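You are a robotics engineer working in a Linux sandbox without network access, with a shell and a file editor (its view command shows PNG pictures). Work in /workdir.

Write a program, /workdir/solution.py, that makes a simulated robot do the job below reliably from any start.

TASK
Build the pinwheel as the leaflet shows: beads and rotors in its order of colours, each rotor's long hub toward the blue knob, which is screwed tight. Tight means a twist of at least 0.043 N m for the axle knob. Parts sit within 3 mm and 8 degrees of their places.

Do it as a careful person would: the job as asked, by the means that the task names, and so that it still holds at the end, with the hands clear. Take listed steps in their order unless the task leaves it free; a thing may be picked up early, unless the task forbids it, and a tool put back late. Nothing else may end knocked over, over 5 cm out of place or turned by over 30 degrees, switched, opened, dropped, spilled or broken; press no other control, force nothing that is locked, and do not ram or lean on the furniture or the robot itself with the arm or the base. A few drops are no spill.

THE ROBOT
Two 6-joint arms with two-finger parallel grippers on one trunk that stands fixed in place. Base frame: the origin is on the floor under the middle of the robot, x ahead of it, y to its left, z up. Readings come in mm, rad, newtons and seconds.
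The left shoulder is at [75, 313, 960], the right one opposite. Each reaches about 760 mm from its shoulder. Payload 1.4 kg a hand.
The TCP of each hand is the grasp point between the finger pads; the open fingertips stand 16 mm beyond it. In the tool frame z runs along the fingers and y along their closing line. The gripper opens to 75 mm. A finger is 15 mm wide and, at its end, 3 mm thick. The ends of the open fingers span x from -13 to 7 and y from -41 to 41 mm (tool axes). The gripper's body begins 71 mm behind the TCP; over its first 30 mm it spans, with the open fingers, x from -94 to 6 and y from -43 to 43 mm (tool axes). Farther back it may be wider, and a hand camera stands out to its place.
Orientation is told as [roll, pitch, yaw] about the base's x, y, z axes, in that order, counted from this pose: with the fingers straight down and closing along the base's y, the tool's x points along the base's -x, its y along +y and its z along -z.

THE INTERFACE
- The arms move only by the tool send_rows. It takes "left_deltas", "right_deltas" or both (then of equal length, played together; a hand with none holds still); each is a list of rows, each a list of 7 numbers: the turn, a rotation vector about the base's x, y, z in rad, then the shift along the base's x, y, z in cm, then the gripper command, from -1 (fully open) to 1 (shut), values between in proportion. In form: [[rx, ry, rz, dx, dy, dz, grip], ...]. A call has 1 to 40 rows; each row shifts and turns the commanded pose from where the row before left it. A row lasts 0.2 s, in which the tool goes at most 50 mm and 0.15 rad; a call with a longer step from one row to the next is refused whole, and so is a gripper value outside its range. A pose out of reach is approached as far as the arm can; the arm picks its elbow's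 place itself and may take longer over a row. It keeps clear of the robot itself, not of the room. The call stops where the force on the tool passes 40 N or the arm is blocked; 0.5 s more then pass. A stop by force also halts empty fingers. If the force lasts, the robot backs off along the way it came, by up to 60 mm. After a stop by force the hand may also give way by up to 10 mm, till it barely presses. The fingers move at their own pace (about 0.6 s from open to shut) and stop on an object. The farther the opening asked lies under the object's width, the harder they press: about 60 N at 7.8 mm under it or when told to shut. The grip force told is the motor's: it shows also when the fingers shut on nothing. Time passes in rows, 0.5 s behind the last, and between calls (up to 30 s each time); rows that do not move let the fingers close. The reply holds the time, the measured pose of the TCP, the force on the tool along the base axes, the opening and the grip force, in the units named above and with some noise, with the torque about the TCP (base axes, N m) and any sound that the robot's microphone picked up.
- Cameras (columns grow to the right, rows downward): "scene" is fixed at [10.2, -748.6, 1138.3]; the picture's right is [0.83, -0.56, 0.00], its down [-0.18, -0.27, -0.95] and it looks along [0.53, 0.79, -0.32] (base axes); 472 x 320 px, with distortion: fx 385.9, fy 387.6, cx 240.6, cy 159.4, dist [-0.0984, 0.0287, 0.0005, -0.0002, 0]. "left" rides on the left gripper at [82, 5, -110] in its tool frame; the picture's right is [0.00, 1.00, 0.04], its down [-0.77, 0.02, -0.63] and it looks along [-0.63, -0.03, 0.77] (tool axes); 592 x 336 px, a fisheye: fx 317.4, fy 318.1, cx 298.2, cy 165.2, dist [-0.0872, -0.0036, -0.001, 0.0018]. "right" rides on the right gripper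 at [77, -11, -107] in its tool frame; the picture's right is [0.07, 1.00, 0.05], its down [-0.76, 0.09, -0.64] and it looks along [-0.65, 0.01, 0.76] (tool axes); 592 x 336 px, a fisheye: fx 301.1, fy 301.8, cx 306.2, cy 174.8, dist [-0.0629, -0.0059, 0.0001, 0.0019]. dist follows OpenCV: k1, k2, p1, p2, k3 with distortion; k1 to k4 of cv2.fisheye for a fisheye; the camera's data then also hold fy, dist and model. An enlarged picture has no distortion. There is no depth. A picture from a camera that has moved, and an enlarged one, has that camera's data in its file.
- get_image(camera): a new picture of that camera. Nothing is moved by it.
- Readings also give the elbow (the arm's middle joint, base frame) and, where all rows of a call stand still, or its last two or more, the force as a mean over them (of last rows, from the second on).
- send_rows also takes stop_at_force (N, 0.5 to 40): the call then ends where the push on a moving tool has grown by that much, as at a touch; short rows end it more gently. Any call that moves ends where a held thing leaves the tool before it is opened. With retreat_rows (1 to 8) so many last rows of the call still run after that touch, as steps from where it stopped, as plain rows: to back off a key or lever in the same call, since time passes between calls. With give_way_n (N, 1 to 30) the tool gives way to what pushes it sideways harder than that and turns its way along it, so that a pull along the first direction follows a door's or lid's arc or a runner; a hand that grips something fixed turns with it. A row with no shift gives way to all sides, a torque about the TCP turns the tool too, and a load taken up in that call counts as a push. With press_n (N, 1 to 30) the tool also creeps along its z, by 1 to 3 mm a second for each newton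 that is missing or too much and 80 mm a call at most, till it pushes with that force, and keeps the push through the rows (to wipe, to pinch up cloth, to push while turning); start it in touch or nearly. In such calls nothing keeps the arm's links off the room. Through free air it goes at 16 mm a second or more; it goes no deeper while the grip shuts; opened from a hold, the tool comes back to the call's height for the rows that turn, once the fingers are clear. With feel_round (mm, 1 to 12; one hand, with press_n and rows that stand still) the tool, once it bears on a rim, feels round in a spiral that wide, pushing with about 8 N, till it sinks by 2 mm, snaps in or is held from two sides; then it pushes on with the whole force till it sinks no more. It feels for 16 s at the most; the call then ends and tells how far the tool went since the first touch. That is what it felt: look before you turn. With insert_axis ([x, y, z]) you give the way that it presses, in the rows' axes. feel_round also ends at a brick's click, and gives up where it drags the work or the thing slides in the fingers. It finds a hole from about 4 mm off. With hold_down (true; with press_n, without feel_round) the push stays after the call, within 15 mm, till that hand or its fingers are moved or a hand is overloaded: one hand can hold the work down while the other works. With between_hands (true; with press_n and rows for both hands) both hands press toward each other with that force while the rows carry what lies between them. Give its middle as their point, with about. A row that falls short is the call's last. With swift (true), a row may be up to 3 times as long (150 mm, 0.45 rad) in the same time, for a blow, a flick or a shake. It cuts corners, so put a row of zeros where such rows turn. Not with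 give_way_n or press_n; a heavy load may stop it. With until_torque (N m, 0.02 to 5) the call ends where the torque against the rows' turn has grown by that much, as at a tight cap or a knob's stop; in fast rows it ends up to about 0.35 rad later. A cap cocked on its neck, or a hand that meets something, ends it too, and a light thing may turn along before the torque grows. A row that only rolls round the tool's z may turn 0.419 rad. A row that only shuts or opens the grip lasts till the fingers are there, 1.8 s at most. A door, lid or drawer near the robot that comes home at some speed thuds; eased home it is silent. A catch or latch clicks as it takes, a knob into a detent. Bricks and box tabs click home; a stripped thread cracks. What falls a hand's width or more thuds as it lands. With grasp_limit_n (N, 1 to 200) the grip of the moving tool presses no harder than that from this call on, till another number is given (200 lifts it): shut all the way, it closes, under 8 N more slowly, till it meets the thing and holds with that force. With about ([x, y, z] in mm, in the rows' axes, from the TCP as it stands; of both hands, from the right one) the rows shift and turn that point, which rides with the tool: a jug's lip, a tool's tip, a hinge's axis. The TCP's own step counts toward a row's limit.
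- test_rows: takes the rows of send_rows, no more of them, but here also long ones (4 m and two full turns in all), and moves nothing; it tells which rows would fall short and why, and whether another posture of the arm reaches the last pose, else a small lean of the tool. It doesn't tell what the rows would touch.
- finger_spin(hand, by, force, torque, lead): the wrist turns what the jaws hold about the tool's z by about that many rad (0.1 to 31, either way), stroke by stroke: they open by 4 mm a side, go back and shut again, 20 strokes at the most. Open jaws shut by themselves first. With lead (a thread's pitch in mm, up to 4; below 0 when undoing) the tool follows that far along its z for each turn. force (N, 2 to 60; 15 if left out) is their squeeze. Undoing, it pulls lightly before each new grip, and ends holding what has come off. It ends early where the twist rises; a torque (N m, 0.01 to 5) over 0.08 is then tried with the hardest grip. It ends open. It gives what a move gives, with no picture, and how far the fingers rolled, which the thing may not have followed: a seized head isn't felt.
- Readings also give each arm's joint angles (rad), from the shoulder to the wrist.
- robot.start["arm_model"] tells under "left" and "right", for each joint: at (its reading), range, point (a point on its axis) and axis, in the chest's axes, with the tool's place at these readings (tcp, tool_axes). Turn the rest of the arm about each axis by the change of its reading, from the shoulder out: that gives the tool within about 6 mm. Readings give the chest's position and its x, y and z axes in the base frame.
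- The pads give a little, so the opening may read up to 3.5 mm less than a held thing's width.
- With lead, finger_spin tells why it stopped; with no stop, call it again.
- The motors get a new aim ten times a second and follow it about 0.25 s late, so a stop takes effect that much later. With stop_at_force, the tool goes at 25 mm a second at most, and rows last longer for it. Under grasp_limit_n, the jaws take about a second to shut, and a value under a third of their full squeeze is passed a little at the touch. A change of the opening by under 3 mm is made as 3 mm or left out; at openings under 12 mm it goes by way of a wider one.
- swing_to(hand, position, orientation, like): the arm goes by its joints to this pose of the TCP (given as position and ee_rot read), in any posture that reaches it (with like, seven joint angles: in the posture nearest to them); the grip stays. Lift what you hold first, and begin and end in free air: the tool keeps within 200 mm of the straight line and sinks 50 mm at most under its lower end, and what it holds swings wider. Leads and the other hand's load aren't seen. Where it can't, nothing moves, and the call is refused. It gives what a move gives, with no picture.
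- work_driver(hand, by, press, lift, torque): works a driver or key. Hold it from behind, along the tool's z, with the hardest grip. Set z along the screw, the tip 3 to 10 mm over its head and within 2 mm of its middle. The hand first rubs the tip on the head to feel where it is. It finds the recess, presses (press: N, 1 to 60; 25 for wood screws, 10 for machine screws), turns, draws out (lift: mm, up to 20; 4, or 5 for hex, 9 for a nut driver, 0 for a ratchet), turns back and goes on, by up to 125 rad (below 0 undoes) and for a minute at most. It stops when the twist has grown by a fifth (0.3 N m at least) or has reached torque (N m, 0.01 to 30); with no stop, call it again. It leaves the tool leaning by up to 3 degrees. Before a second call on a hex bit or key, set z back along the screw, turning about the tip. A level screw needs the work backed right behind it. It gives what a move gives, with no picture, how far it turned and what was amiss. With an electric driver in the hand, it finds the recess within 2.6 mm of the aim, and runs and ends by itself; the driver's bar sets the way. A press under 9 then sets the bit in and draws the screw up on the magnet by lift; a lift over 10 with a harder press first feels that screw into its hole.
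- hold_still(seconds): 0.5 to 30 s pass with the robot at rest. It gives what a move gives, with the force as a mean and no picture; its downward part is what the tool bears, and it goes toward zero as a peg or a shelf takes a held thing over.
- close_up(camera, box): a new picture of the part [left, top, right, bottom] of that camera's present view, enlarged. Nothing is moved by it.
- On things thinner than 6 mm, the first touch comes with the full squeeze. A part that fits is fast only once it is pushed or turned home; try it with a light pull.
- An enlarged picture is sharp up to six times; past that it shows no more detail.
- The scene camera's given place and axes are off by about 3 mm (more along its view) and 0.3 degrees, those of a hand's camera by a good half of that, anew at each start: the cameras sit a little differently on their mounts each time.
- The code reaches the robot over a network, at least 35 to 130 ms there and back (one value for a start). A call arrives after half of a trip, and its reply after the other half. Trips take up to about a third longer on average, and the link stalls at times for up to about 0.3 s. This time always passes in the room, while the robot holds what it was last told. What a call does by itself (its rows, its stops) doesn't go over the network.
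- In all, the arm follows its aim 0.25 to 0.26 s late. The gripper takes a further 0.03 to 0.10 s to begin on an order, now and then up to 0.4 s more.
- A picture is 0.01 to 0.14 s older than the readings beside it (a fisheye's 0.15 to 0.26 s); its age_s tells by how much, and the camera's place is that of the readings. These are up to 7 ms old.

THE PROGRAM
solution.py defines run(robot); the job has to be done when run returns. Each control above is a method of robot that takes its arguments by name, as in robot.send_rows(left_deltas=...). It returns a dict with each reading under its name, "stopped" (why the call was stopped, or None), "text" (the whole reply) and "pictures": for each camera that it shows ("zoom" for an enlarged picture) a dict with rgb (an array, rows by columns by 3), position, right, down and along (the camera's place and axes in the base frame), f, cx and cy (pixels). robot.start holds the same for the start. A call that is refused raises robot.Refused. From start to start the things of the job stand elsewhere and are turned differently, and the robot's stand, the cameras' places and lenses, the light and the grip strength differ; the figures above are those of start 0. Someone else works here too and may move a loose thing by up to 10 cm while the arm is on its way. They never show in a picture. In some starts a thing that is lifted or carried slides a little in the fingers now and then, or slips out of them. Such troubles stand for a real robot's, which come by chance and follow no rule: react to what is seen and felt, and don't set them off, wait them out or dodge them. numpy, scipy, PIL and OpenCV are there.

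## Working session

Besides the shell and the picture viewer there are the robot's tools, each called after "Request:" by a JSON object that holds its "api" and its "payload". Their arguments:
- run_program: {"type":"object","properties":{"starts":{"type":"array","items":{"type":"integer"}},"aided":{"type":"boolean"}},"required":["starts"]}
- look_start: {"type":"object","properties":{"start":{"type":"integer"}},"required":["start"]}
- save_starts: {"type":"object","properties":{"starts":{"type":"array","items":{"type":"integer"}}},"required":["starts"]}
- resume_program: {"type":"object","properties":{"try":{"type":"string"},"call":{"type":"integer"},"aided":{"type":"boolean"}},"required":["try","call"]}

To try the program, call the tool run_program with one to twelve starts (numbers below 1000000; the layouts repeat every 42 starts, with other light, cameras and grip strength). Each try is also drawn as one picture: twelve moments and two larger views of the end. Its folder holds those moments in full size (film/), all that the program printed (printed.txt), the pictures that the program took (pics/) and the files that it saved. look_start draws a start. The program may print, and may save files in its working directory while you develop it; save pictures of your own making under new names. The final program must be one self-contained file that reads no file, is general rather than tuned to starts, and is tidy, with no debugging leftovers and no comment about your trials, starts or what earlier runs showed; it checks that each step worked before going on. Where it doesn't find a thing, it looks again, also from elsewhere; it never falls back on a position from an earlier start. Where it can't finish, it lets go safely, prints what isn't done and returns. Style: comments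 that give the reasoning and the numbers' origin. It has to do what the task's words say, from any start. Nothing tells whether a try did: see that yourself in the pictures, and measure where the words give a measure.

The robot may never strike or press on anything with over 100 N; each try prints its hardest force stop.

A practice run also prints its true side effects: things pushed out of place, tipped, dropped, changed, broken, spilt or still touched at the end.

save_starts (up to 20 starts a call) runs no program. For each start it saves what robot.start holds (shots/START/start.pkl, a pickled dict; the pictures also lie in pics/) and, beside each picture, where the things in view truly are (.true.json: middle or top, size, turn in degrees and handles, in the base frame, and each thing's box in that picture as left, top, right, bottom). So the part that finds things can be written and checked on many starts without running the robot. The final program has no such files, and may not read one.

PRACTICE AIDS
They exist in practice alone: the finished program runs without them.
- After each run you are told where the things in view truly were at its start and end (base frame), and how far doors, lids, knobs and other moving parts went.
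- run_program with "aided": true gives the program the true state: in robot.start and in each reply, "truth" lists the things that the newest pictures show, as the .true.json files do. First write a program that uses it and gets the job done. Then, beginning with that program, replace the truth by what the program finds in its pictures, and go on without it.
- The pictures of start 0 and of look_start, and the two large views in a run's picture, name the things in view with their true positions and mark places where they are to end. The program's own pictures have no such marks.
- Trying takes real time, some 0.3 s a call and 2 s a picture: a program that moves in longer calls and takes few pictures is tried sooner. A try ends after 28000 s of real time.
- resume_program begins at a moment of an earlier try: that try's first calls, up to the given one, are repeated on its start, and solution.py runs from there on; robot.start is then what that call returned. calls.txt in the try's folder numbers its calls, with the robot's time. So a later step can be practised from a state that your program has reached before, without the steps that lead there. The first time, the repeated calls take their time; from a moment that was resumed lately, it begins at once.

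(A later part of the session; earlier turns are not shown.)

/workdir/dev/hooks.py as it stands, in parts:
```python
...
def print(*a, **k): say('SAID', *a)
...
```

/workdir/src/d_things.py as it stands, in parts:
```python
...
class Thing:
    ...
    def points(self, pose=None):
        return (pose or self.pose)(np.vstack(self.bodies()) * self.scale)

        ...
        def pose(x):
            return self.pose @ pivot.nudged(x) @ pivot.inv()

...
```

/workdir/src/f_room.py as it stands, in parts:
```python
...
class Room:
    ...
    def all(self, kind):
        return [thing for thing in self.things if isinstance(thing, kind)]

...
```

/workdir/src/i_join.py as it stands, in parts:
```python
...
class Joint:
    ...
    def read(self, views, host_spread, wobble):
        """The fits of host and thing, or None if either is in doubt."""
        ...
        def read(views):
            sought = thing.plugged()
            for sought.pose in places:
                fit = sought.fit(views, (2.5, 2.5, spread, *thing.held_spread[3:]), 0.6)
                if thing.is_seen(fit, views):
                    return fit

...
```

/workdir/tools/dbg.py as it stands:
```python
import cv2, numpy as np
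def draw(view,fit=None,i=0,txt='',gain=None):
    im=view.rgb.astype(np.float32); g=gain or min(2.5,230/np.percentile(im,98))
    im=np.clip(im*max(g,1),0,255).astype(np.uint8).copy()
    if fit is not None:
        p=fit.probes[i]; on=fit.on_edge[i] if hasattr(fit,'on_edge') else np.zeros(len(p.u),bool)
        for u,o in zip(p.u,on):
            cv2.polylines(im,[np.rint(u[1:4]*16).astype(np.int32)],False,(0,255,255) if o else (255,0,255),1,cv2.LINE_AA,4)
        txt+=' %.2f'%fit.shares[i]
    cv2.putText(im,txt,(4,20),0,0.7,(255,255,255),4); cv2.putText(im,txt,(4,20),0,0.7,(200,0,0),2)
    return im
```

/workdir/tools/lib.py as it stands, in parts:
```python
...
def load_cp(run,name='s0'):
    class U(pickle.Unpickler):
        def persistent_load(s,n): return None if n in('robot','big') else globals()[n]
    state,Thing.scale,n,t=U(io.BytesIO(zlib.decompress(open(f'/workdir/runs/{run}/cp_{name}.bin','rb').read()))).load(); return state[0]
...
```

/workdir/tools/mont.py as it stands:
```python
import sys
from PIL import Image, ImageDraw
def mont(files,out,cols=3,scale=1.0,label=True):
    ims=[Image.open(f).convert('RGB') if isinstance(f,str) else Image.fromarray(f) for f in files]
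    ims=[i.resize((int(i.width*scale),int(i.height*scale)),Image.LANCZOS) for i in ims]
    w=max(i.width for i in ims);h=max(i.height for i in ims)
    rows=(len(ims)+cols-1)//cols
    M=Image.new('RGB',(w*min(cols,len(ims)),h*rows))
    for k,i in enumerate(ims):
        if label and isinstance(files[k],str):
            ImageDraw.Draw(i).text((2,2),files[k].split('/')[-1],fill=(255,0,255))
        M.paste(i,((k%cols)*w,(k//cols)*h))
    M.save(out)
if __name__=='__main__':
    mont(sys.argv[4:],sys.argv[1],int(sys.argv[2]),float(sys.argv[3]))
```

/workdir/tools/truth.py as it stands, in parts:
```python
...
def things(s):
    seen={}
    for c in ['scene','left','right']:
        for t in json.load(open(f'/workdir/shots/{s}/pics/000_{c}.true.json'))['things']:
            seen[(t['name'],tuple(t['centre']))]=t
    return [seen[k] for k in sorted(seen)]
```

Request:
{"api": "run_program", "payload": {"starts": [181,170,173,185,175,172,168,169,171,179,186,187]}}

```text
start 181: the program ran to its end; ended at 1158 s after 520 calls; force stops 1, the hardest at 44 N; side effects: the hand isn't clear of pinwheel spacer1; picture: runs/056_start181/film.png
truly, at the start (base frame, mm): pinwheel foot middle [459.0, -72.0, 748.0], turned -82.0 degrees; square stick middle [419.0, 102.0, 747.0], turned 93.0 degrees; axle block middle [431.0, 186.0, 751.0], turned 120.0 degrees; pinwheel rotor middle [444.0, -280.0, 750.0], turned 149.0 degrees; large bead middle [586.0, 213.0, 747.0], turned -96.0 degrees; pinwheel rotor middle [299.0, -408.0, 750.0], turned -149.0 degrees; large bead middle [428.0, 388.0, 747.0], turned 94.0 degrees; pinwheel rotor middle [339.0, -225.0, 750.0], turned 61.0 degrees; large bead middle [388.0, 315.0, 751.0], turned -46.0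 degrees; axle spacer middle [337.0, 168.0, 742.0], turned -77.0 degrees; axle spacer middle [282.0, 213.0, 737.0], turned 139.0 degrees; axle knob middle [507.0, -442.0, 744.0], turned -21.0 degrees; stick parts tray middle [431.0, 206.0, 742.0], turned -96.0 degrees; rotor tray middle [383.0, -320.0, 740.0], turned -94.0 degrees
truly, at the end (base frame, mm): pinwheel foot middle [457.0, -72.0, 748.0], turned -82.0 degrees; square stick middle [457.0, -72.0, 829.0], turned 98.0 degrees; axle block middle [449.0, -21.0, 914.0], turned -172.0 degrees; pinwheel rotor middle [444.0, -280.0, 750.0], turned 149.0 degrees; large bead middle [457.0, -73.0, 834.0], turned -165.0 degrees; pinwheel rotor middle [299.0, -408.0, 750.0], turned -149.0 degrees; large bead middle [456.0, -73.0, 805.0], turned -40.0 degrees; pinwheel rotor middle [339.0, -225.0, 750.0], turned 61.0 degrees; large bead middle [456.0, -73.0, 777.0], turned 180.0 degrees; axle spacer middle [292.0, 225.0, 737.0], turned 139.0 degrees; axle knob middle [507.0, -442.0, 744.0], turned -21.0 degrees; stick parts tray middle [432.0, 206.0, 742.0], turned -96.0 degrees; rotor tray middle [383.0, -320.0, 740.0], turned -94.0 degrees
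[514 1152] SAID the fingers missed the yellow spacer; starting that step afresh
[517 1155] SAID The pinwheel isn't finished: the left arm was stopped: it fell short. Fitted so far: wooden stick, green bead, white bead, orange bead, brown block; all other parts are still to be fitted.
[520 1158] SAID The hands couldn't be taken clear: the left arm was stopped: it fell short.

start 170: the program ran to its end; ended at 2304 s after 913 calls; force stops 0; side effects: none; picture: runs/056_start170/film.png
truly, at the start (base frame, mm): pinwheel foot middle [418.0, -98.0, 752.0], turned 151.0 degrees; square stick middle [402.0, 34.0, 754.0], turned 81.0 degrees; axle block middle [374.0, 96.0, 756.0], turned 68.0 degrees; pinwheel rotor middle [504.0, -305.0, 754.0], turned 44.0 degrees; large bead middle [537.0, 183.0, 751.0], turned 170.0 degrees; pinwheel rotor middle [365.0, -461.0, 754.0], turned 108.0 degrees; large bead middle [355.0, 309.0, 751.0], turned 109.0 degrees; pinwheel rotor middle [346.0, -308.0, 754.0], turned -138.0 degrees; large bead middle [285.0, 235.0, 756.0], turned -42.0 degrees; axle spacer middle [232.0, 99.0, 741.0], turned 117.0 degrees; axle spacer middle [264.0, 37.0, 746.0], turned 103.0 degrees; axle knob middle [612.0, -459.0, 743.0], turned -86.0 degrees; stick parts tray middle [380.0, 136.0, 746.0], turned -85.0 degrees; rotor tray middle [440.0, -369.0, 744.0], turned -89.0 degrees; pinwheel leaflet middle [710.0, -37.0, 869.0], turned -83.0 degrees
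truly, at the end (base frame, mm): pinwheel foot middle [418.0, -98.0, 752.0], turned 151.0 degrees; square stick middle [417.0, -98.0, 835.0], turned 152.0 degrees; axle block middle [370.0, -74.0, 921.0], turned -119.0 degrees; pinwheel rotor middle [384.0, -81.0, 924.0], turned 126.0 degrees; large bead middle [417.0, -99.0, 839.0], turned 153.0 degrees; pinwheel rotor middle [362.0, -69.0, 923.0], turned 59.0 degrees; large bead middle [417.0, -99.0, 811.0], turned 115.0 degrees; pinwheel rotor middle [340.0, -57.0, 921.0], turned -115.0 degrees; large bead middle [418.0, -99.0, 782.0], turned -83.0 degrees; axle spacer middle [325.0, -49.0, 920.0], turned 59.0 degrees; axle spacer middle [398.0, -89.0, 925.0], turned 61.0 degrees; axle knob middle [315.0, -44.0, 920.0], turned 58.0 degrees; rotor tray middle [440.0, -369.0, 744.0], turned -89.0 degrees; stick parts tray middle [376.0, 149.0, 746.0], turned -85.0 degrees
[335  755] SAID the brown block isn't seen at the wooden stick; starting that step afresh
[610 1360] SAID the fingers missed the yellow spacer; starting that step afresh
[633 1412] SAID the fingers missed the yellow spacer; starting that step afresh
[911 2293] SAID The pinwheel is built and its knob is tight.

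start 173: the program ran to its end; ended at 1833 s after 779 calls; force stops 0; side effects: none; picture: runs/056_start173/film.png
truly, at the start (base frame, mm): pinwheel foot middle [485.0, 85.0, 751.0], turned -21.0 degrees; square stick middle [477.0, 258.0, 753.0], turned -81.0 degrees; axle block middle [476.0, 310.0, 755.0], turned -80.0 degrees; pinwheel rotor middle [562.0, -120.0, 754.0], turned -2.0 degrees; large bead middle [541.0, 414.0, 755.0], turned -31.0 degrees; pinwheel rotor middle [446.0, -262.0, 754.0], turned -19.0 degrees; large bead middle [348.0, 496.0, 750.0], turned 144.0 degrees; pinwheel rotor middle [414.0, -131.0, 754.0], turned -108.0 degrees; large bead middle [428.0, 506.0, 750.0], turned 77.0 degrees; axle spacer middle [383.0, 347.0, 745.0], turned -131.0 degrees; axle spacer middle [395.0, 279.0, 745.0], turned -42.0 degrees; axle knob middle [745.0, -259.0, 743.0], turned -21.0 degrees; stick parts tray middle [465.0, 334.0, 746.0], turned -80.0 degrees; rotor tray middle [537.0, -202.0, 744.0], turned -76.0 degrees
truly, at the end (base frame, mm): pinwheel foot middle [484.0, 85.0, 751.0], turned -21.0 degrees; square stick middle [484.0, 83.0, 833.0], turned 69.0 degrees; axle block middle [466.0, 34.0, 918.0], turned -21.0 degrees; pinwheel rotor middle [472.0, 50.0, 921.0], turned 160.0 degrees; large bead middle [485.0, 84.0, 838.0], turned -66.0 degrees; pinwheel rotor middle [464.0, 27.0, 919.0], turned -17.0 degrees; large bead middle [484.0, 84.0, 809.0], turned 25.0 degrees; pinwheel rotor middle [455.0, 3.0, 918.0], turned -23.0 degrees; large bead middle [484.0, 84.0, 781.0], turned 69.0 degrees; axle spacer middle [449.0, -13.0, 917.0], turned 163.0 degrees; axle knob middle [445.0, -23.0, 917.0],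 turned -14.0 degrees; stick parts tray middle [466.0, 334.0, 746.0], turned -80.0 degrees; rotor tray middle [537.0, -202.0, 744.0], turned -76.0 degrees
[778 1824] SAID The pinwheel is built and its knob is tight.

start 185: the program ran to its end; ended at 1826 s after 727 calls; force stops 0; side effects: none; picture: runs/056_start185/film.png
truly, at the start (base frame, mm): pinwheel foot middle [503.0, 67.0, 750.0], turned 95.0 degrees; square stick middle [492.0, 257.0, 754.0], turned 106.0 degrees; axle block middle [454.0, 331.0, 757.0], turned 89.0 degrees; pinwheel rotor middle [588.0, -119.0, 752.0], turned -44.0 degrees; large bead middle [557.0, 394.0, 754.0], turned 171.0 degrees; pinwheel rotor middle [480.0, -238.0, 752.0], turned 156.0 degrees; large bead middle [371.0, 512.0, 749.0], turned 28.0 degrees; pinwheel rotor middle [468.0, -94.0, 752.0], turned -122.0 degrees; large bead middle [304.0, 503.0, 749.0], turned -24.0 degrees; axle spacer middle [392.0, 293.0, 745.0], turned 18.0 degrees; axle spacer middle [360.0, 327.0, 745.0], turned -140.0 degrees; axle knob middle [678.0, -240.0, 746.0], turned -133.0 degrees; stick parts tray middle [460.0, 355.0, 746.0], turned -75.0 degrees; rotor tray middle [556.0, -150.0, 742.0], turned -79.0 degrees
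truly, at the end (base frame, mm): pinwheel foot middle [503.0, 67.0, 750.0], turned 95.0 degrees; square stick middle [504.0, 66.0, 831.0], turned -175.0 degrees; axle block middle [510.0, 14.0, 916.0], turned 5.0 degrees; pinwheel rotor middle [508.0, 30.0, 919.0], turned -175.0 degrees; large bead middle [504.0, 66.0, 836.0], turned -176.0 degrees; pinwheel rotor middle [510.0, 5.0, 918.0], turned 8.0 degrees; large bead middle [504.0, 66.0, 808.0], turned -46.0 degrees; pinwheel rotor middle [512.0, -19.0, 917.0], turned 5.0 degrees; large bead middle [504.0, 66.0, 779.0], turned -22.0 degrees; axle spacer middle [507.0, 47.0, 920.0], turned -179.0 degrees; axle spacer middle [514.0, -36.0, 916.0], turned 5.0 degrees; axle knob middle [515.0, -47.0, 916.0], turned 178.0 degrees; stick parts tray middle [461.0, 354.0, 746.0], turned -75.0 degrees; rotor tray middle [556.0, -150.0, 742.0], turned -79.0 degrees
truly, parts that move: brown carton front bottom flap turns from 90 (shut) to 0 (open) degrees: 0 at the start, 0 to 0 on the way, 0 at the end
[726 1819] SAID The pinwheel is built and its knob is tight.

start 175: the program ran to its end; ended at 1028 s after 440 calls; force stops 0; side effects: none; picture: runs/056_start175/film.png
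truly, at the start (base frame, mm): pinwheel foot middle [587.0, -46.0, 756.0], turned -60.0 degrees; square stick middle [462.0, 116.0, 757.0], turned 88.0 degrees; axle block middle [464.0, 168.0, 762.0], turned -81.0 degrees; pinwheel rotor middle [586.0, -267.0, 758.0], turned 19.0 degrees; large bead middle [601.0, 277.0, 755.0], turned 150.0 degrees; pinwheel rotor middle [459.0, -364.0, 758.0], turned 104.0 degrees; large bead middle [433.0, 272.0, 761.0], turned 114.0 degrees; pinwheel rotor middle [447.0, -234.0, 758.0], turned -113.0 degrees; large bead middle [298.0, 187.0, 755.0], turned 136.0 degrees; axle spacer middle [316.0, 118.0, 745.0], turned -30.0 degrees; axle spacer middle [350.0, 114.0, 751.0], turned 31.0 degrees; axle knob middle [650.0, -360.0, 753.0], turned -129.0 degrees; stick parts tray middle [454.0, 191.0, 752.0], turned -81.0 degrees; rotor tray middle [540.0, -310.0, 749.0], turned -91.0 degrees
truly, at the end (base frame, mm): pinwheel foot middle [587.0, -46.0, 756.0], turned -60.0 degrees; square stick middle [455.0, -30.0, 747.0], turned -52.0 degrees; axle block middle [464.0, 168.0, 762.0], turned -81.0 degrees; pinwheel rotor middle [586.0, -267.0, 758.0], turned 19.0 degrees; large bead middle [601.0, 277.0, 755.0], turned 150.0 degrees; pinwheel rotor middle [459.0, -364.0, 758.0], turned 104.0 degrees; large bead middle [433.0, 272.0, 761.0], turned 114.0 degrees; pinwheel rotor middle [447.0, -234.0, 758.0], turned -113.0 degrees; large bead middle [298.0, 187.0, 755.0], turned 136.0 degrees; axle spacer middle [316.0, 118.0, 745.0], turned -30.0 degrees; axle spacer middle [350.0, 114.0, 751.0], turned 31.0 degrees; axle knob middle [650.0, -360.0, 753.0], turned -129.0 degrees; rotor tray middle [540.0, -310.0, 749.0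], turned -91.0 degrees; stick parts tray middle [454.0, 191.0, 752.0], turned -81.0 degrees
[183  440] SAID the wooden stick isn't seen at the brown foot; starting that step afresh
[219  520] SAID the wooden stick isn't seen at the brown foot; starting that step afresh
[254  596] SAID the wooden stick isn't seen at the brown foot; starting that step afresh
[291  681] SAID the wooden stick isn't seen at the brown foot; starting that step afresh
[326  756] SAID the wooden stick isn't seen at the brown foot; starting that step afresh
[360  829] SAID the wooden stick isn't seen at the brown foot; starting that step afresh
[395  909] SAID the wooden stick isn't seen at the brown foot; starting that step afresh
[431  999] SAID the wooden stick isn't seen at the brown foot; starting that step afresh
[439 1020] SAID The pinwheel isn't finished: the wooden stick couldn't be fitted. Fitted so far: nothing; all other parts are still to be fitted.

start 172: the program ran to its end; ended at 1753 s after 718 calls; force stops 0; side effects: none; picture: runs/056_start172/film.png
truly, at the start (base frame, mm): pinwheel foot middle [524.0, 51.0, 759.0], turned 148.0 degrees; square stick middle [446.0, 201.0, 761.0], turned 89.0 degrees; axle block middle [470.0, 267.0, 763.0], turned -93.0 degrees; pinwheel rotor middle [611.0, -199.0, 761.0], turned -46.0 degrees; large bead middle [653.0, 364.0, 758.0], turned 50.0 degrees; pinwheel rotor middle [472.0, -254.0, 761.0], turned 136.0 degrees; large bead middle [387.0, 458.0, 758.0], turned 19.0 degrees; pinwheel rotor middle [484.0, -138.0, 761.0], turned 148.0 degrees; large bead middle [477.0, 469.0, 758.0], turned -113.0 degrees; axle spacer middle [364.0, 288.0, 753.0], turned -25.0 degrees; axle spacer middle [363.0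, 250.0, 753.0], turned 15.0 degrees; axle knob middle [634.0, -292.0, 755.0], turned -82.0 degrees; stick parts tray middle [465.0, 292.0, 754.0], turned -93.0 degrees; rotor tray middle [558.0, -243.0, 751.0], turned -91.0 degrees
truly, at the end (base frame, mm): pinwheel foot middle [522.0, 52.0, 759.0], turned 148.0 degrees; square stick middle [522.0, 51.0, 841.0], turned 58.0 degrees; axle block middle [495.0, 6.0, 926.0], turned -32.0 degrees; pinwheel rotor middle [504.0, 20.0, 929.0], turned 152.0 degrees; large bead middle [522.0, 51.0, 846.0], turned 14.0 degrees; pinwheel rotor middle [490.0, -1.0, 928.0], turned -27.0 degrees; large bead middle [522.0, 51.0, 817.0], turned -93.0 degrees; pinwheel rotor middle [477.0, -22.0, 927.0], turned 111.0 degrees; large bead middle [522.0, 52.0, 788.0], turned -117.0 degrees; axle spacer middle [468.0, -37.0, 926.0], turned 147.0 degrees; axle knob middle [462.0, -47.0, 926.0], turned 149.0 degrees; stick parts tray middle [465.0, 291.0, 754.0], turned -93.0 degrees; rotor tray middle [558.0, -243.0, 751.0], turned -91.0 degrees
[717 1745] SAID The pinwheel is built and its knob is tight.

start 168: the program ran to its end; ended at 673 s after 303 calls; force stops 0; side effects: none; picture: runs/056_start168/film.png
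truly, at the start (base frame, mm): pinwheel foot middle [577.0, -6.0, 760.0], turned -73.0 degrees; square stick middle [519.0, 154.0, 761.0], turned 106.0 degrees; axle block middle [531.0, 223.0, 763.0], turned -85.0 degrees; pinwheel rotor middle [562.0, -191.0, 763.0], turned 127.0 degrees; large bead middle [682.0, 378.0, 759.0], turned 26.0 degrees; pinwheel rotor middle [450.0, -319.0, 763.0], turned 27.0 degrees; large bead middle [543.0, 331.0, 764.0], turned 100.0 degrees; pinwheel rotor middle [414.0, -187.0, 763.0], turned 144.0 degrees; large bead middle [535.0, 425.0, 759.0], turned -146.0 degrees; axle spacer middle [489.0, 265.0, 754.0], turned 93.0 degrees; axle spacer middle [415.0, 263.0, 754.0], turned 145.0 degrees; axle knob middle [570.0, -360.0, 757.0], turned -179.0 degrees; rotor tray middle [518.0, -262.0, 752.0], turned -84.0 degrees; stick parts tray middle [523.0, 246.0, 754.0], turned -85.0 degrees
truly, at the end (base frame, mm): pinwheel foot middle [577.0, -6.0, 760.0], turned -73.0 degrees; square stick middle [653.0, 28.0, 774.0], turned 17.0 degrees; axle block middle [531.0, 223.0, 763.0], turned -85.0 degrees; pinwheel rotor middle [562.0, -191.0, 763.0], turned 127.0 degrees; large bead middle [682.0, 378.0, 759.0], turned 26.0 degrees; pinwheel rotor middle [450.0, -319.0, 763.0], turned 27.0 degrees; large bead middle [543.0, 331.0, 764.0], turned 100.0 degrees; pinwheel rotor middle [462.0, -199.0, 763.0], turned 145.0 degrees; large bead middle [535.0, 425.0, 759.0], turned -146.0 degrees; axle spacer middle [489.0, 265.0, 754.0], turned 93.0 degrees; axle spacer middle [415.0, 263.0, 754.0], turned 145.0 degrees; axle knob middle [570.0, -360.0, 757.0], turned -179.0 degrees; rotor tray middle [518.0, -262.0, 752.0], turned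 -84.0 degrees; stick parts tray middle [523.0, 246.0, 754.0], turned -85.0 degrees
[251  556] SAID the wooden stick isn't seen on the brown foot; starting that step afresh
[302  665] SAID The pinwheel isn't finished: the wooden stick is nowhere to be seen. Fitted so far: nothing; all other parts are still to be fitted.

start 169: the program ran to its end; ended at 1964 s after 781 calls; force stops 0; side effects: none; picture: runs/056_start169/film.png
truly, at the start (base frame, mm): pinwheel foot middle [411.0, -30.0, 757.0], turned -44.0 degrees; square stick middle [382.0, 133.0, 757.0], turned 93.0 degrees; axle block middle [382.0, 176.0, 762.0], turned -76.0 degrees; pinwheel rotor middle [527.0, -226.0, 760.0], turned 8.0 degrees; large bead middle [407.0, 261.0, 761.0], turned -143.0 degrees; pinwheel rotor middle [446.0, -392.0, 760.0], turned -55.0 degrees; large bead middle [283.0, 374.0, 756.0], turned 47.0 degrees; pinwheel rotor middle [361.0, -264.0, 760.0], turned -94.0 degrees; large bead middle [277.0, 292.0, 761.0], turned 120.0 degrees; axle spacer middle [209.0, 195.0, 746.0], turned 92.0 degrees; axle spacer middle [350.0, 224.0, 751.0], turned 178.0 degrees; axle knob middle [514.0, -351.0, 754.0], turned -178.0 degrees; stick parts tray middle [369.0, 200.0, 752.0], turned -76.0 degrees; rotor tray middle [486.0, -308.0, 749.0], turned -79.0 degrees
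truly, at the end (base frame, mm): pinwheel foot middle [411.0, -30.0, 757.0], turned -44.0 degrees; square stick middle [411.0, -32.0, 842.0], turned 46.0 degrees; axle block middle [374.0, -71.0, 931.0], turned -44.0 degrees; pinwheel rotor middle [386.0, -59.0, 934.0], turned -43.0 degrees; large bead middle [411.0, -33.0, 847.0], turned -135.0 degrees; pinwheel rotor middle [368.0, -77.0, 932.0], turned 139.0 degrees; large bead middle [411.0, -32.0, 818.0], turned -88.0 degrees; pinwheel rotor middle [350.0, -96.0, 931.0], turned -47.0 degrees; large bead middle [411.0, -31.0, 788.0], turned 158.0 degrees; axle spacer middle [337.0, -109.0, 930.0], turned 140.0 degrees; axle knob middle [330.0, -117.0, 930.0], turned -43.0 degrees; rotor tray middle [486.0, -308.0, 749.0], turned -79.0 degrees; stick parts tray middle [368.0, 200.0, 752.0], turned -76.0 degrees
[478 1059] SAID the white rotor isn't where it was; starting that step afresh
[780 1957] SAID The pinwheel is built and its knob is tight.

start 171: the program ran to its end; ended at 1984 s after 811 calls; force stops 0; side effects: none; picture: runs/056_start171/film.png
truly, at the start (base frame, mm): pinwheel foot middle [527.0, -79.0, 762.0], turned -138.0 degrees; square stick middle [484.0, 90.0, 765.0], turned -75.0 degrees; axle block middle [452.0, 151.0, 768.0], turned -109.0 degrees; pinwheel rotor middle [591.0, -259.0, 764.0], turned -129.0 degrees; large bead middle [580.0, 345.0, 761.0], turned 14.0 degrees; pinwheel rotor middle [509.0, -400.0, 764.0], turned -56.0 degrees; large bead middle [445.0, 261.0, 766.0], turned 139.0 degrees; pinwheel rotor middle [451.0, -252.0, 764.0], turned 21.0 degrees; large bead middle [359.0, 352.0, 761.0], turned 72.0 degrees; axle spacer middle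 [336.0, 220.0, 756.0], turned -6.0 degrees; axle spacer middle [369.0, 117.0, 756.0], turned 68.0 degrees; axle knob middle [594.0, -391.0, 758.0], turned -38.0 degrees; stick parts tray middle [452.0, 178.0, 757.0], turned -70.0 degrees; rotor tray middle [555.0, -328.0, 754.0], turned -80.0 degrees
truly, at the end (base frame, mm): pinwheel foot middle [527.0, -79.0, 762.0], turned -138.0 degrees; square stick middle [527.0, -80.0, 843.0], turned 43.0 degrees; axle block middle [489.0, -116.0, 927.0], turned -47.0 degrees; pinwheel rotor middle [501.0, -105.0, 931.0], turned -63.0 degrees; large bead middle [527.0, -81.0, 848.0], turned -4.0 degrees; pinwheel rotor middle [483.0, -122.0, 929.0], turned 136.0 degrees; large bead middle [527.0, -80.0, 819.0], turned 166.0 degrees; pinwheel rotor middle [465.0, -139.0, 928.0], turned 133.0 degrees; large bead middle [527.0, -79.0, 791.0], turned 54.0 degrees; axle spacer middle [514.0, -94.0, 931.0], turned -70.0 degrees; axle spacer middle [453.0, -150.0, 927.0], turned 131.0 degrees; axle knob middle [444.0, -157.0, 927.0], turned 142.0 degrees; stick parts tray middle [452.0, 178.0, 757.0], turned -70.0 degrees; rotor tray middle [555.0, -328.0, 754.0], turned -80.0 degrees
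[364  819] SAID the brown block isn't seen at the wooden stick; starting that step afresh
[810 1976] SAID The pinwheel is built and its knob is tight.

start 179: the program ran to its end; ended at 1844 s after 751 calls; force stops 0; side effects: none; picture: runs/056_start179/film.png
truly, at the start (base frame, mm): pinwheel foot middle [475.0, -106.0, 753.0], turned 62.0 degrees; square stick middle [427.0, 45.0, 752.0], turned -78.0 degrees; axle block middle [422.0, 93.0, 756.0], turned 84.0 degrees; pinwheel rotor middle [481.0, -330.0, 755.0], turned 16.0 degrees; large bead middle [535.0, 228.0, 757.0], turned -148.0 degrees; pinwheel rotor middle [397.0, -480.0, 755.0], turned 44.0 degrees; large bead middle [351.0, 294.0, 752.0], turned 135.0 degrees; pinwheel rotor middle [357.0, -355.0, 756.0], turned 112.0 degrees; large bead middle [259.0, 211.0, 752.0], turned -11.0 degrees; axle spacer middle [327.0, 61.0, 746.0], turned 151.0 degrees; axle spacer middle [394.0, 173.0, 746.0], turned 175.0 degrees; axle knob middle [477.0, -443.0, 749.0], turned 154.0 degrees; rotor tray middle [463.0, -397.0, 745.0], turned -84.0 degrees; stick parts tray middle [435.0, 122.0, 747.0], turned -90.0 degrees
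truly, at the end (base frame, mm): pinwheel foot middle [475.0, -106.0, 753.0], turned 62.0 degrees; square stick middle [475.0, -107.0, 836.0], turned 152.0 degrees; axle block middle [451.0, -155.0, 923.0], turned -28.0 degrees; pinwheel rotor middle [458.0, -141.0, 926.0], turned 150.0 degrees; large bead middle [476.0, -107.0, 841.0], turned 134.0 degrees; pinwheel rotor middle [446.0, -163.0, 925.0], turned -30.0 degrees; large bead middle [476.0, -107.0, 812.0], turned 153.0 degrees; pinwheel rotor middle [434.0, -185.0, 924.0], turned -24.0 degrees; large bead middle [475.0, -106.0, 783.0], turned -28.0 degrees; axle spacer middle [466.0, -125.0, 927.0], turned 130.0 degrees; axle spacer middle [426.0, -200.0, 923.0], turned 156.0 degrees; axle knob middle [421.0, -210.0, 923.0], turned -13.0 degrees; rotor tray middle [463.0, -397.0, 745.0], turned -84.0 degrees; stick parts tray middle [436.0, 124.0, 747.0], turned -90.0 degrees
[202  452] SAID the green bead isn't where it was; starting that step afresh
[750 1839] SAID The pinwheel is built and its knob is tight.

start 186: the program ran to its end; ended at 1807 s after 762 calls; force stops 0; side effects: none; picture: runs/056_start186/film.png
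truly, at the start (base frame, mm): pinwheel foot middle [512.0, 55.0, 753.0], turned 167.0 degrees; square stick middle [460.0, 211.0, 756.0], turned 100.0 degrees; axle block middle [473.0, 275.0, 758.0], turned -80.0 degrees; pinwheel rotor middle [577.0, -155.0, 755.0], turned -80.0 degrees; large bead middle [614.0, 417.0, 752.0], turned 161.0 degrees; pinwheel rotor middle [484.0, -306.0, 755.0], turned 112.0 degrees; large bead middle [387.0, 462.0, 752.0], turned 55.0 degrees; pinwheel rotor middle [441.0, -160.0, 755.0], turned -6.0 degrees; large bead middle [391.0, 390.0, 757.0], turned 41.0 degrees; axle spacer middle [325.0, 201.0, 742.0], turned -51.0 degrees; axle spacer middle [392.0, 243.0, 747.0], turned -135.0 degrees; axle knob middle [659.0, -250.0, 750.0], turned 133.0 degrees; stick parts tray middle [462.0, 298.0, 748.0], turned -80.0 degrees; rotor tray middle [552.0, -216.0, 746.0], turned -80.0 degrees
truly, at the end (base frame, mm): pinwheel foot middle [512.0, 55.0, 753.0], turned 167.0 degrees; square stick middle [512.0, 53.0, 833.0], turned 167.0 degrees; axle block middle [502.0, 3.0, 916.0], turned -13.0 degrees; pinwheel rotor middle [505.0, 19.0, 919.0], turned -40.0 degrees; large bead middle [513.0, 53.0, 837.0], turned 123.0 degrees; pinwheel rotor middle [500.0, -5.0, 917.0], turned -9.0 degrees; large bead middle [512.0, 54.0, 810.0], turned 78.0 degrees; pinwheel rotor middle [494.0, -29.0, 916.0], turned 167.0 degrees; large bead middle [512.0, 54.0, 782.0], turned -76.0 degrees; axle spacer middle [490.0, -44.0, 915.0], turned 164.0 degrees; axle knob middle [488.0, -55.0, 915.0], turned 171.0 degrees; stick parts tray middle [462.0, 298.0, 748.0], turned -80.0 degrees; rotor tray middle [552.0, -216.0, 746.0], turned -80.0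 degrees
[761 1802] SAID The pinwheel is built and its knob is tight.

start 187: the program ran to its end; ended at 1867 s after 733 calls; force stops 0; side effects: none; picture: runs/056_start187/film.png
truly, at the start (base frame, mm): pinwheel foot middle [461.0, 12.0, 762.0], turned -25.0 degrees; square stick middle [425.0, 149.0, 764.0], turned 83.0 degrees; axle block middle [438.0, 208.0, 766.0], turned -97.0 degrees; pinwheel rotor middle [479.0, -245.0, 764.0], turned -148.0 degrees; large bead middle [516.0, 270.0, 766.0], turned 177.0 degrees; pinwheel rotor middle [353.0, -378.0, 764.0], turned -145.0 degrees; large bead middle [438.0, 411.0, 761.0], turned -38.0 degrees; pinwheel rotor middle [308.0, -277.0, 765.0], turned -68.0 degrees; large bead middle [315.0, 415.0, 761.0], turned 137.0 degrees; axle spacer middle [358.0, 231.0, 756.0], turned 66.0 degrees; axle spacer middle [341.0, 203.0, 756.0], turned 65.0 degrees; axle knob middle [430.0, -423.0, 758.0], turned 139.0 degrees; stick parts tray middle [435.0, 232.0, 757.0], turned -97.0 degrees; rotor tray middle [410.0, -303.0, 754.0], turned -91.0 degrees
truly, at the end (base frame, mm): pinwheel foot middle [460.0, 12.0, 762.0], turned -25.0 degrees; square stick middle [460.0, 11.0, 845.0], turned 65.0 degrees; axle block middle [438.0, -37.0, 931.0], turned -26.0 degrees; pinwheel rotor middle [446.0, -22.0, 934.0], turned 152.0 degrees; large bead middle [461.0, 11.0, 850.0], turned -168.0 degrees; pinwheel rotor middle [435.0, -45.0, 933.0], turned -28.0 degrees; large bead middle [461.0, 11.0, 821.0], turned -132.0 degrees; pinwheel rotor middle [424.0, -67.0, 932.0], turned -28.0 degrees; large bead middle [461.0, 12.0, 792.0], turned 28.0 degrees; axle spacer middle [453.0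, -6.0, 935.0], turned 151.0 degrees; axle spacer middle [416.0, -83.0, 931.0], turned 138.0 degrees; axle knob middle [411.0, -93.0, 931.0], turned 120.0 degrees; rotor tray middle [410.0, -303.0, 754.0], turned -91.0 degrees; stick parts tray middle [435.0, 231.0, 757.0], turned -96.0 degrees
[324  777] SAID the brown block isn't seen at the wooden stick; starting that step afresh
[732 1861] SAID The pinwheel is built and its knob is tight.
```

```bash
cd /workdir/runs; sed -n 1,14p 056_start175/log.txt | cut -c1-170; echo; sed -n 1,30p 056_start168/log.txt | cut -c1-200; echo; tail -32 056_start181/log.txt | cut -c1-200; grep -h "FAIL\|AGAIN\|NOWAY" /tmp/dry6.txt /tmp/dry7.txt | cut -c1-230; grep -c "isn't seen at" 05[135]*/log.txt | grep -v ":0"; cat ../tools/pick.sh
```

```text
[ 67  175] calibrated 0.9760
[144  362] [None, 'green', 'white', 'orange', 'brown', 'yellow', 'orange', 'white', 'green', 'yellow', 'blue']
[144  362] CHECKPOINT s0
[151  376] picked wooden stick left [  9.6   0.  115.1] [-1.  0.  0.] w 10.4 11.2 cost 3.3
[183  440] SAID the wooden stick isn't seen at the brown foot; starting that step afresh
[201  475] picked wooden stick left [ 11.3  -0.  118. ] [-1.   0.  -0.1] w 10.4 11.2 cost 2.6
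[219  520] SAID the wooden stick isn't seen at the brown foot; starting that step afresh
[236  555] picked wooden stick left [ 10.4  -0.  115.1] [-1.  -0.  -0.1] w 10.4 11.2 cost 2.3
[254  596] SAID the wooden stick isn't seen at the brown foot; starting that step afresh
[273  633] picked wooden stick left [11.6  0.  93.3] [-0.8 -0.  -0.5] w 10.4 11.2 cost 2.2
[291  681] SAID the wooden stick isn't seen at the brown foot; starting that step afresh
[308  715] picked wooden stick left [12.8 -0.  92.1] [-0.9  0.  -0.4] w 10.4 11.2 cost 1.8
[326  756] SAID the wooden stick isn't seen at the brown foot; starting that step afresh
[342  791] picked wooden stick left [11.6  0.  92.2] [-0.9 -0.  -0.4] w 10.4 11.2 cost 1.9

[ 61  156] calibrated 1.0107
[128  314] find green rotor True 10 [ 461.4 -198.6  751. ]
[144  348] [None, 'green', 'white', 'orange', 'brown', 'yellow', 'orange', 'white', 'green', 'yellow', 'blue']
[144  348] CHECKPOINT s0
[155  365] picked wooden stick left [14.8  0.  56.9] [-0.9 -0.  -0.4] w 10.5 11.6 cost 1.7
[169  398] picked wooden stick left [11.4  0.  88.8] [-1.   0.  -0.2] w 10.5 11.6 cost 1.8
[177  419]   measured host [0.4 1.7 0.1] [-0.1 -0.1  0.2] grasp [ 1.8  2.3 -0.2] [-0.1 -0.3  0.3]
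[185  427]   glance [-0.1 -0.4 -0.6] believed [ 0.3 -0.3 -3. ]
[185  427]      stir
[188  435]   glance [-3.7  2.5 -0.2] believed [-3.8  4.2 -0.9]
[212  485]   measured host [ 0.2 -2.3 -0.1] [ 0.1  0.1 -0.2] grasp [28.2 -1.3  5.3] [2.8 2.5 0.2]
[220  492]   glance [-1.5  0.5 -1.5] believed [ 0.  -0.4 -2.8]
[228  505]   push 2:66.3 2:58.3 2:49.1 2:48.1 3:48.0 4:48.1 0:50.7
[251  556] SAID the wooden stick isn't seen on the brown foot; starting that step afresh
[269  590] find wooden stick False 6 [599.7 134.  751.8]
[287  630] find wooden stick False 4 [ 886.4 -434.   751.8]
[302  665] find wooden stick False 0 [742.4 125.4 751.8]
[302  665] Traceback (most recent call last):
  File "solution.py", line 2180, in mount
    return join(room, thing, host, depth * Thing.scale)
  File "solution.py", line 2172, in join
    if not kind(room, arm, host, spins[cost.argmin()]).complete(depth):
           ~~~~~~~~~~~~~~~~~~~~~~~~~~~~~~~~~~~~~~~~~~~~~~~~~~~~^^^^^^^
  File "solution.py", line 1802, in complete
    return self.leave(depth)
           ~~~~~~~~~~^^^^^^^
  File "solution.py", line 1870, in leave
    home = self.inspect(depth, 2.5) > depth - 2.5
           ~~~~~~~~~~~~^^^^^^^^^^^^
  File "solution.py", line 2341, in ins

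                        ~~~~~~^^^^^^
  File "solution.py", line 2222, in build
    mount(room, thing, host, depth)
    ~~~~~^^^^^^^^^^^^^^^^^^^^^^^^^^
  File "solution.py", line 2376, in mount
    def mount(room, *a): checkpoint('s%d' % (len(room.built) - 1), (room, list(ST))); _mount(room, *a)
                                                                                      ~~~~~~^^^^^^^^^^
  File "solution.py", line 2192, in mount
    find_again(room, thing)
    ~~~~~~~~~~^^^^^^^^^^^^^
  File "solution.py", line 2378, in find_again
    def find_again(room, thing): was = thing.pose; _fa(room, thing); say('found again', thing, pp(thing.pose), 'was', pp(was))
                                                   ~~~^^^^^^^^^^^^^
  File "solution.py", line 2089, in find_again
    if find_part(room, arm, thing, Map(overview(room, arm, *bounds), *bounds, 2)):
                                       ~~~~~~~~^^^^^^^^^^^^^^^^^^^^
  File "solution.py", line 1992, in overview
    if room.go_to_first(arm, [stops.pop(int(norm(stops - arm.q).argmin()))]) is not None:
       ~~~~~~~~~~~~~~~~^^^^^^^^^^^^^^^^^^^^^^^^^^^^^^^^^^^^^^^^^^^^^^^^^^^^^
  File "solution.py", line 1244, in go_to_first
    self.go(arm, goal, margin)
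    ~~~~~~~^^^^^^^^^^^^^^^^^^^
  File "solution.py", line 1225, in go
    raise Trouble(f"the {arm.side} arm was stopped: {stopped}")
<run_path>.Trouble: the left arm was stopped: it fell short

[517 1155] SAID The pinwheel isn't finished: the left arm was stopped: it fell short. Fitted so far: wooden stick, green bead, white bead, orange bead, brown block; all other parts are still to be fit
[518 1156] TEXT left hand out of reach, approached as far as the arm can: row 1 (row 1: the arm would meet the robot's body; short by 5.0 mm and 0.017 rad)
[519 1157] TEXT left hand out of reach, approached as far as the arm can: row 1 (row 1: the arm would meet the robot's body; short by 6.0 mm and 0.017 rad)
[520 1158] TEXT left hand out of reach, approached as far as the arm can: row 1 (row 1: the arm would meet the robot's body; short by 5.0 mm and 0.017 rad)
[520 1158] SAID The hands couldn't be taken clear: the left arm was stopped: it fell short.
[520 1158] real 1567 s, cpu 102 s
NOWAY ['complete', 'put_on', 'make_way', 'go'] right [ 66.  66.  67.  75. -88. -77.] [-17.   0.  86.  74.   0.   0.] [ 9. 66.] other [-49.  31.  84.  21.  23. -22.]
5 7 [484. -52.] FAIL the blue knob couldn't be fitted 74s |sti l3.1 |bea l2.7 x |bea l2.9 x x x |bea l2.7 |blo r5.1 |spa r3.2 |rot r2.5 |rot r2.6 |rot r2.5 |spa r4.0 |kno AGAIN AGAIN AGAIN AGAIN AGAIN AGAIN AGAIN AGAIN
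051_start102/log.txt:1
053_start51/log.txt:1
053_start91/log.txt:9
055_start132/log.txt:1
pick(){ ls $1/f*_$2.jpg | awk -F/ -v a=$3 -v b=$4 '{n=substr($2,2,4)+0; if(n>=a&&n<=b) print}' | head -${5:-99}; }
lg(){ awk -v a=$2 -v b=$3 '{n=substr($0,2,4)+0; if(n>=a&&n<=b) print}' $1/log.txt | cut -c1-${4:-140}; }
```

```bash
cd /workdir/runs; . ../tools/pick.sh; python ../tools/mont.py /tmp/m.jpg 5 0.5 $(pick 056_start175 Stick 152 183 5) $(pick 056_start175 Foot 152 183 10)
```

```text
(no output)
```

View /tmp/m.jpg

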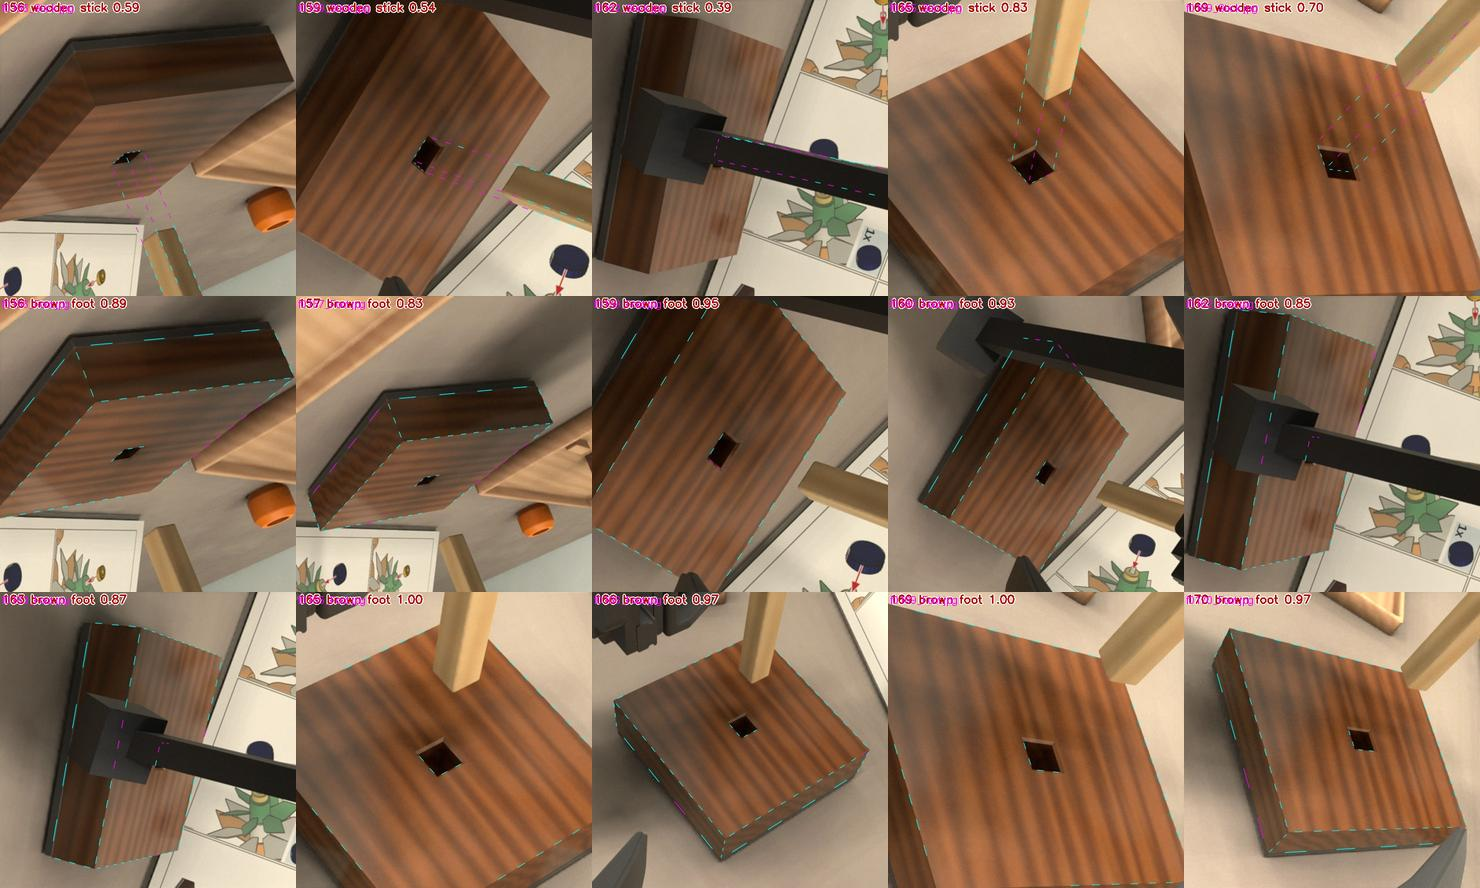

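```bash
cd /workdir/runs; . ../tools/pick.sh; python ../tools/mont.py /tmp/m.jpg 4 0.62 $(pick 056_start175 Stick 60 151) $(pick 056_start175 Stick 184 201) $(pick 056_start168 Stick 170 250 8); cd ..; python - <<'E'
exec(open('/workdir/tools/lib.py').read())
for r in '056_start175','056_start168':
    room=load_cp(r,'s0'); s=room.all(Stick)[0]; print(s.points().mean(0),room.things[0].pose.p,room.all(Block)[0].pose.p)
E
cat src/c_fit.py
```

```text
[463.54 117.97 754.5 ] [590.05 -43.41 770.69] [514.73 176.53 745.73]
[516.67 153.78 762.52] [575.33  -5.46 777.13] [581.42 229.09 751.08]


# ---------------------------------------------------------------- fitting outlines to pictures
#
# An outline is a list of edges. An edge is (pieces, seen, cue): pieces are short runs of five
# points each, seen tells how many of each piece's two faces look at the camera (2: a crease,
# which may be too faint to find), and cue is the way that the colour is expected to change from
# the outside to the inside (ANY: any way). Edges run anticlockwise round their inside.

ALONG = np.linspace(0.1, 0.9, 5)
ANY, DARKER = np.zeros(3), np.array([-1.0, 0, 0])


def line(a, b, n, seen=True, cue=ANY):
    t = ((np.arange(n)[:, None] + ALONG) / n)[..., None]
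    return np.asarray(a) * (1 - t) + np.asarray(b) * t, np.broadcast_to(seen, n), cue


class Probe:
    """What one view shows across each piece of an outline, and how the pieces move in it
    when the parameters change (in units of their spread)."""

    def __init__(self, view, outline, x, spread, most):
        def pixels(at):
            edges = outline(at, view)
            return view.project(np.concatenate([e[0] for e in edges])), edges

        u, edges = pixels(x)
        cue = np.concatenate([np.broadcast_to(e[2], (len(e[0]), 3)) for e in edges])
        run = u[:, -1] - u[:, 0]
        seen = np.concatenate([e[1] for e in edges])
        keep = (seen > 0) & view.inside(u, 3).all(1) & (np.hypot(*run.T) > 0.5)
        keep &= ~view.hidden(np.concatenate([e[0][:, 2] for e in edges]))
        u, cue, self.plain = u[keep], cue[keep], seen[keep] == 1
        self.u, self.normal = u, unit(run[keep]) @ np.array([[0.0, -1.0], [1.0, 0.0]])
        self.slope = np.zeros((len(u), len(x)))
        for i in np.flatnonzero(spread):
            moved = pixels(x + 0.01 * spread * np.eye(len(x))[i])[0][keep]
            self.slope[:, i] = ((moved - u)[:, 2] * self.normal).sum(1) / 0.01
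        self.reach = most
        self.strength = np.zeros((len(u), 2 * most + 1))
        self.sharp = self.strength
        if not len(u):
            return
        across = np.arange(-most, most + 1)[:, None]
        rgb = view.sample(u[:, :, None] + across * self.normal[:, None, None]).mean(1)
        change = ndimage.gaussian_filter1d(colour_axes(rgb), 1.0, axis=1, order=1) * [1, 1.5, 1.5]
        size = np.linalg.norm(change, axis=2)
        agree = np.einsum("nwc,nc->nw", change, cue) / (size * np.linalg.norm(cue, axis=1)[:, None] + 1e-9)
        size = size * np.where(cue.any(1)[:, None], np.clip(4 * agree, 0, 1), 1)
        # Saturating, so that one glaring edge of something else can't outvote many faint true ones.
        self.strength = size / (size + 0.04)
        self.sharp = np.linalg.norm(ndimage.gaussian_filter1d(rgb, 1.0, axis=1, order=1), axis=2)

    def nearest(self, width):
        """For each piece: how far off the best edge near it is (pixels), and its strength."""
        s, n = self.sharp, np.arange(len(self.u))
        offset = np.arange(1 - self.reach, self.reach)
        peak = (s[:, 1:-1] >= s[:, :-2]) & (s[:, 1:-1] > s[:, 2:])
        merit = peak * self.strength[:, 1:-1] * np.exp(-0.5 * (offset / width) ** 2)
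        k = merit.argmax(1)
        a, b, c = s[n, k], s[n, k + 1], s[n, k + 2]
        fine = np.clip(0.5 * (c - a) / np.maximum(2 * b - a - c, 1e-6), -0.5, 0.5)
        return offset[k] + fine, (peak * self.strength[:, 1:-1])[n, k]


def search(probes, offset):
    """The change of parameters that lays most pieces on edges: random trials, narrowed round
    the best ones while the edges' blur is taken back."""
    strength = np.concatenate([p.strength for p in probes])
    slope = np.concatenate([p.slope for p in probes])
    reach, rows = probes[0].reach, np.arange(len(slope))
    random = np.random.default_rng(0)
    # Directions of the parameters, ranked by how many pixels they move the outline.
    _, gain, ways = np.linalg.svd(np.vstack([slope / np.sqrt(len(slope)), 1e-6 * np.eye(slope.shape[1])]),
                                  full_matrices=False)
    best = np.zeros((1, slope.shape[1]))
    blur = max(gain[0] / 4, 1.0)
    step = np.ones(len(gain))
    for blur in np.r_[np.geomspace(blur, 1.0, 6), 1.0]:
        shape = -np.abs(np.arange(-int(2 * blur), int(2 * blur) + 1)) / (4 * blur)
        soft = ndimage.grey_dilation(strength, structure=shape[None], mode="constant")
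        trials = best[random.integers(len(best), size=2500)] + (random.normal(size=(2500, len(gain))) * step) @ ways
        trials = np.vstack([best, trials])
        at = np.clip(np.rint(trials @ slope.T).astype(int) + reach, 0, 2 * reach)
        score = soft[rows, at].mean(1) - 0.004 * ((trials + offset) ** 2).sum(1)
        best = trials[np.argsort(-score)[:40]]
        step = np.minimum(0.5, 0.6 * blur / gain)
    return best[0]


class Fit:
    """Fits outline(x, view) to the views, from x = 0 with the given spread per parameter.
    Gives x, and the share of the plain pieces that lie within so many pixels of an edge."""

    def __init__(self, outline, spread, views, within):
        spread, d = np.asarray(spread, float), np.zeros(len(spread))

        def probe(most):
            return [Probe(v, outline, d * spread, spread, most) for v in views]

        self.x, self.share, self.shares, self.score = d, 0.0, [0.0] * len(views), 0.0
        self.probes = probe(2)
        slope = np.concatenate([p.slope for p in self.probes])
        self.count = len(slope)
        if self.count < 6:
            return
        most = int(np.clip(3 * norm(slope).max(), 8, 200))
        for _ in range(2):
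            d = d + search(probe(most), d)
        for width in (2.5, 1.5, 1.2):
            self.probes = probe(8)
            slope = np.concatenate([p.slope for p in self.probes])
            off, strength = (np.concatenate(a) for a in zip(*[p.nearest(width) for p in self.probes]))
            step = np.zeros(len(d))
            for scale in (2 * width, width, 0.6 * width, 0.5 * width):
                weight = 8 * strength / (1 + ((off - slope @ step) / scale) ** 2) ** 2
                normal = slope.T @ (slope * weight[:, None]) + np.eye(len(d))
                step = np.linalg.solve(normal, slope.T @ (weight * off) - d)
            d = d + step
        on_edge = (np.abs(off - slope @ step) < within) & (strength > 0.2)
        self.x = d * spread
        self.on_edge = np.split(on_edge, np.cumsum([len(p.u) for p in self.probes])[:-1])
        self.shares = [hit[p.plain].sum() / max(p.plain.sum(), 6) for hit, p in zip(self.on_edge, self.probes)]
        plain = np.concatenate([p.plain for p in self.probes])
        self.share, self.score = on_edge[plain].sum() / max(plain.sum(), 6), (on_edge * strength).sum() / max(len(on_edge), 1)
```

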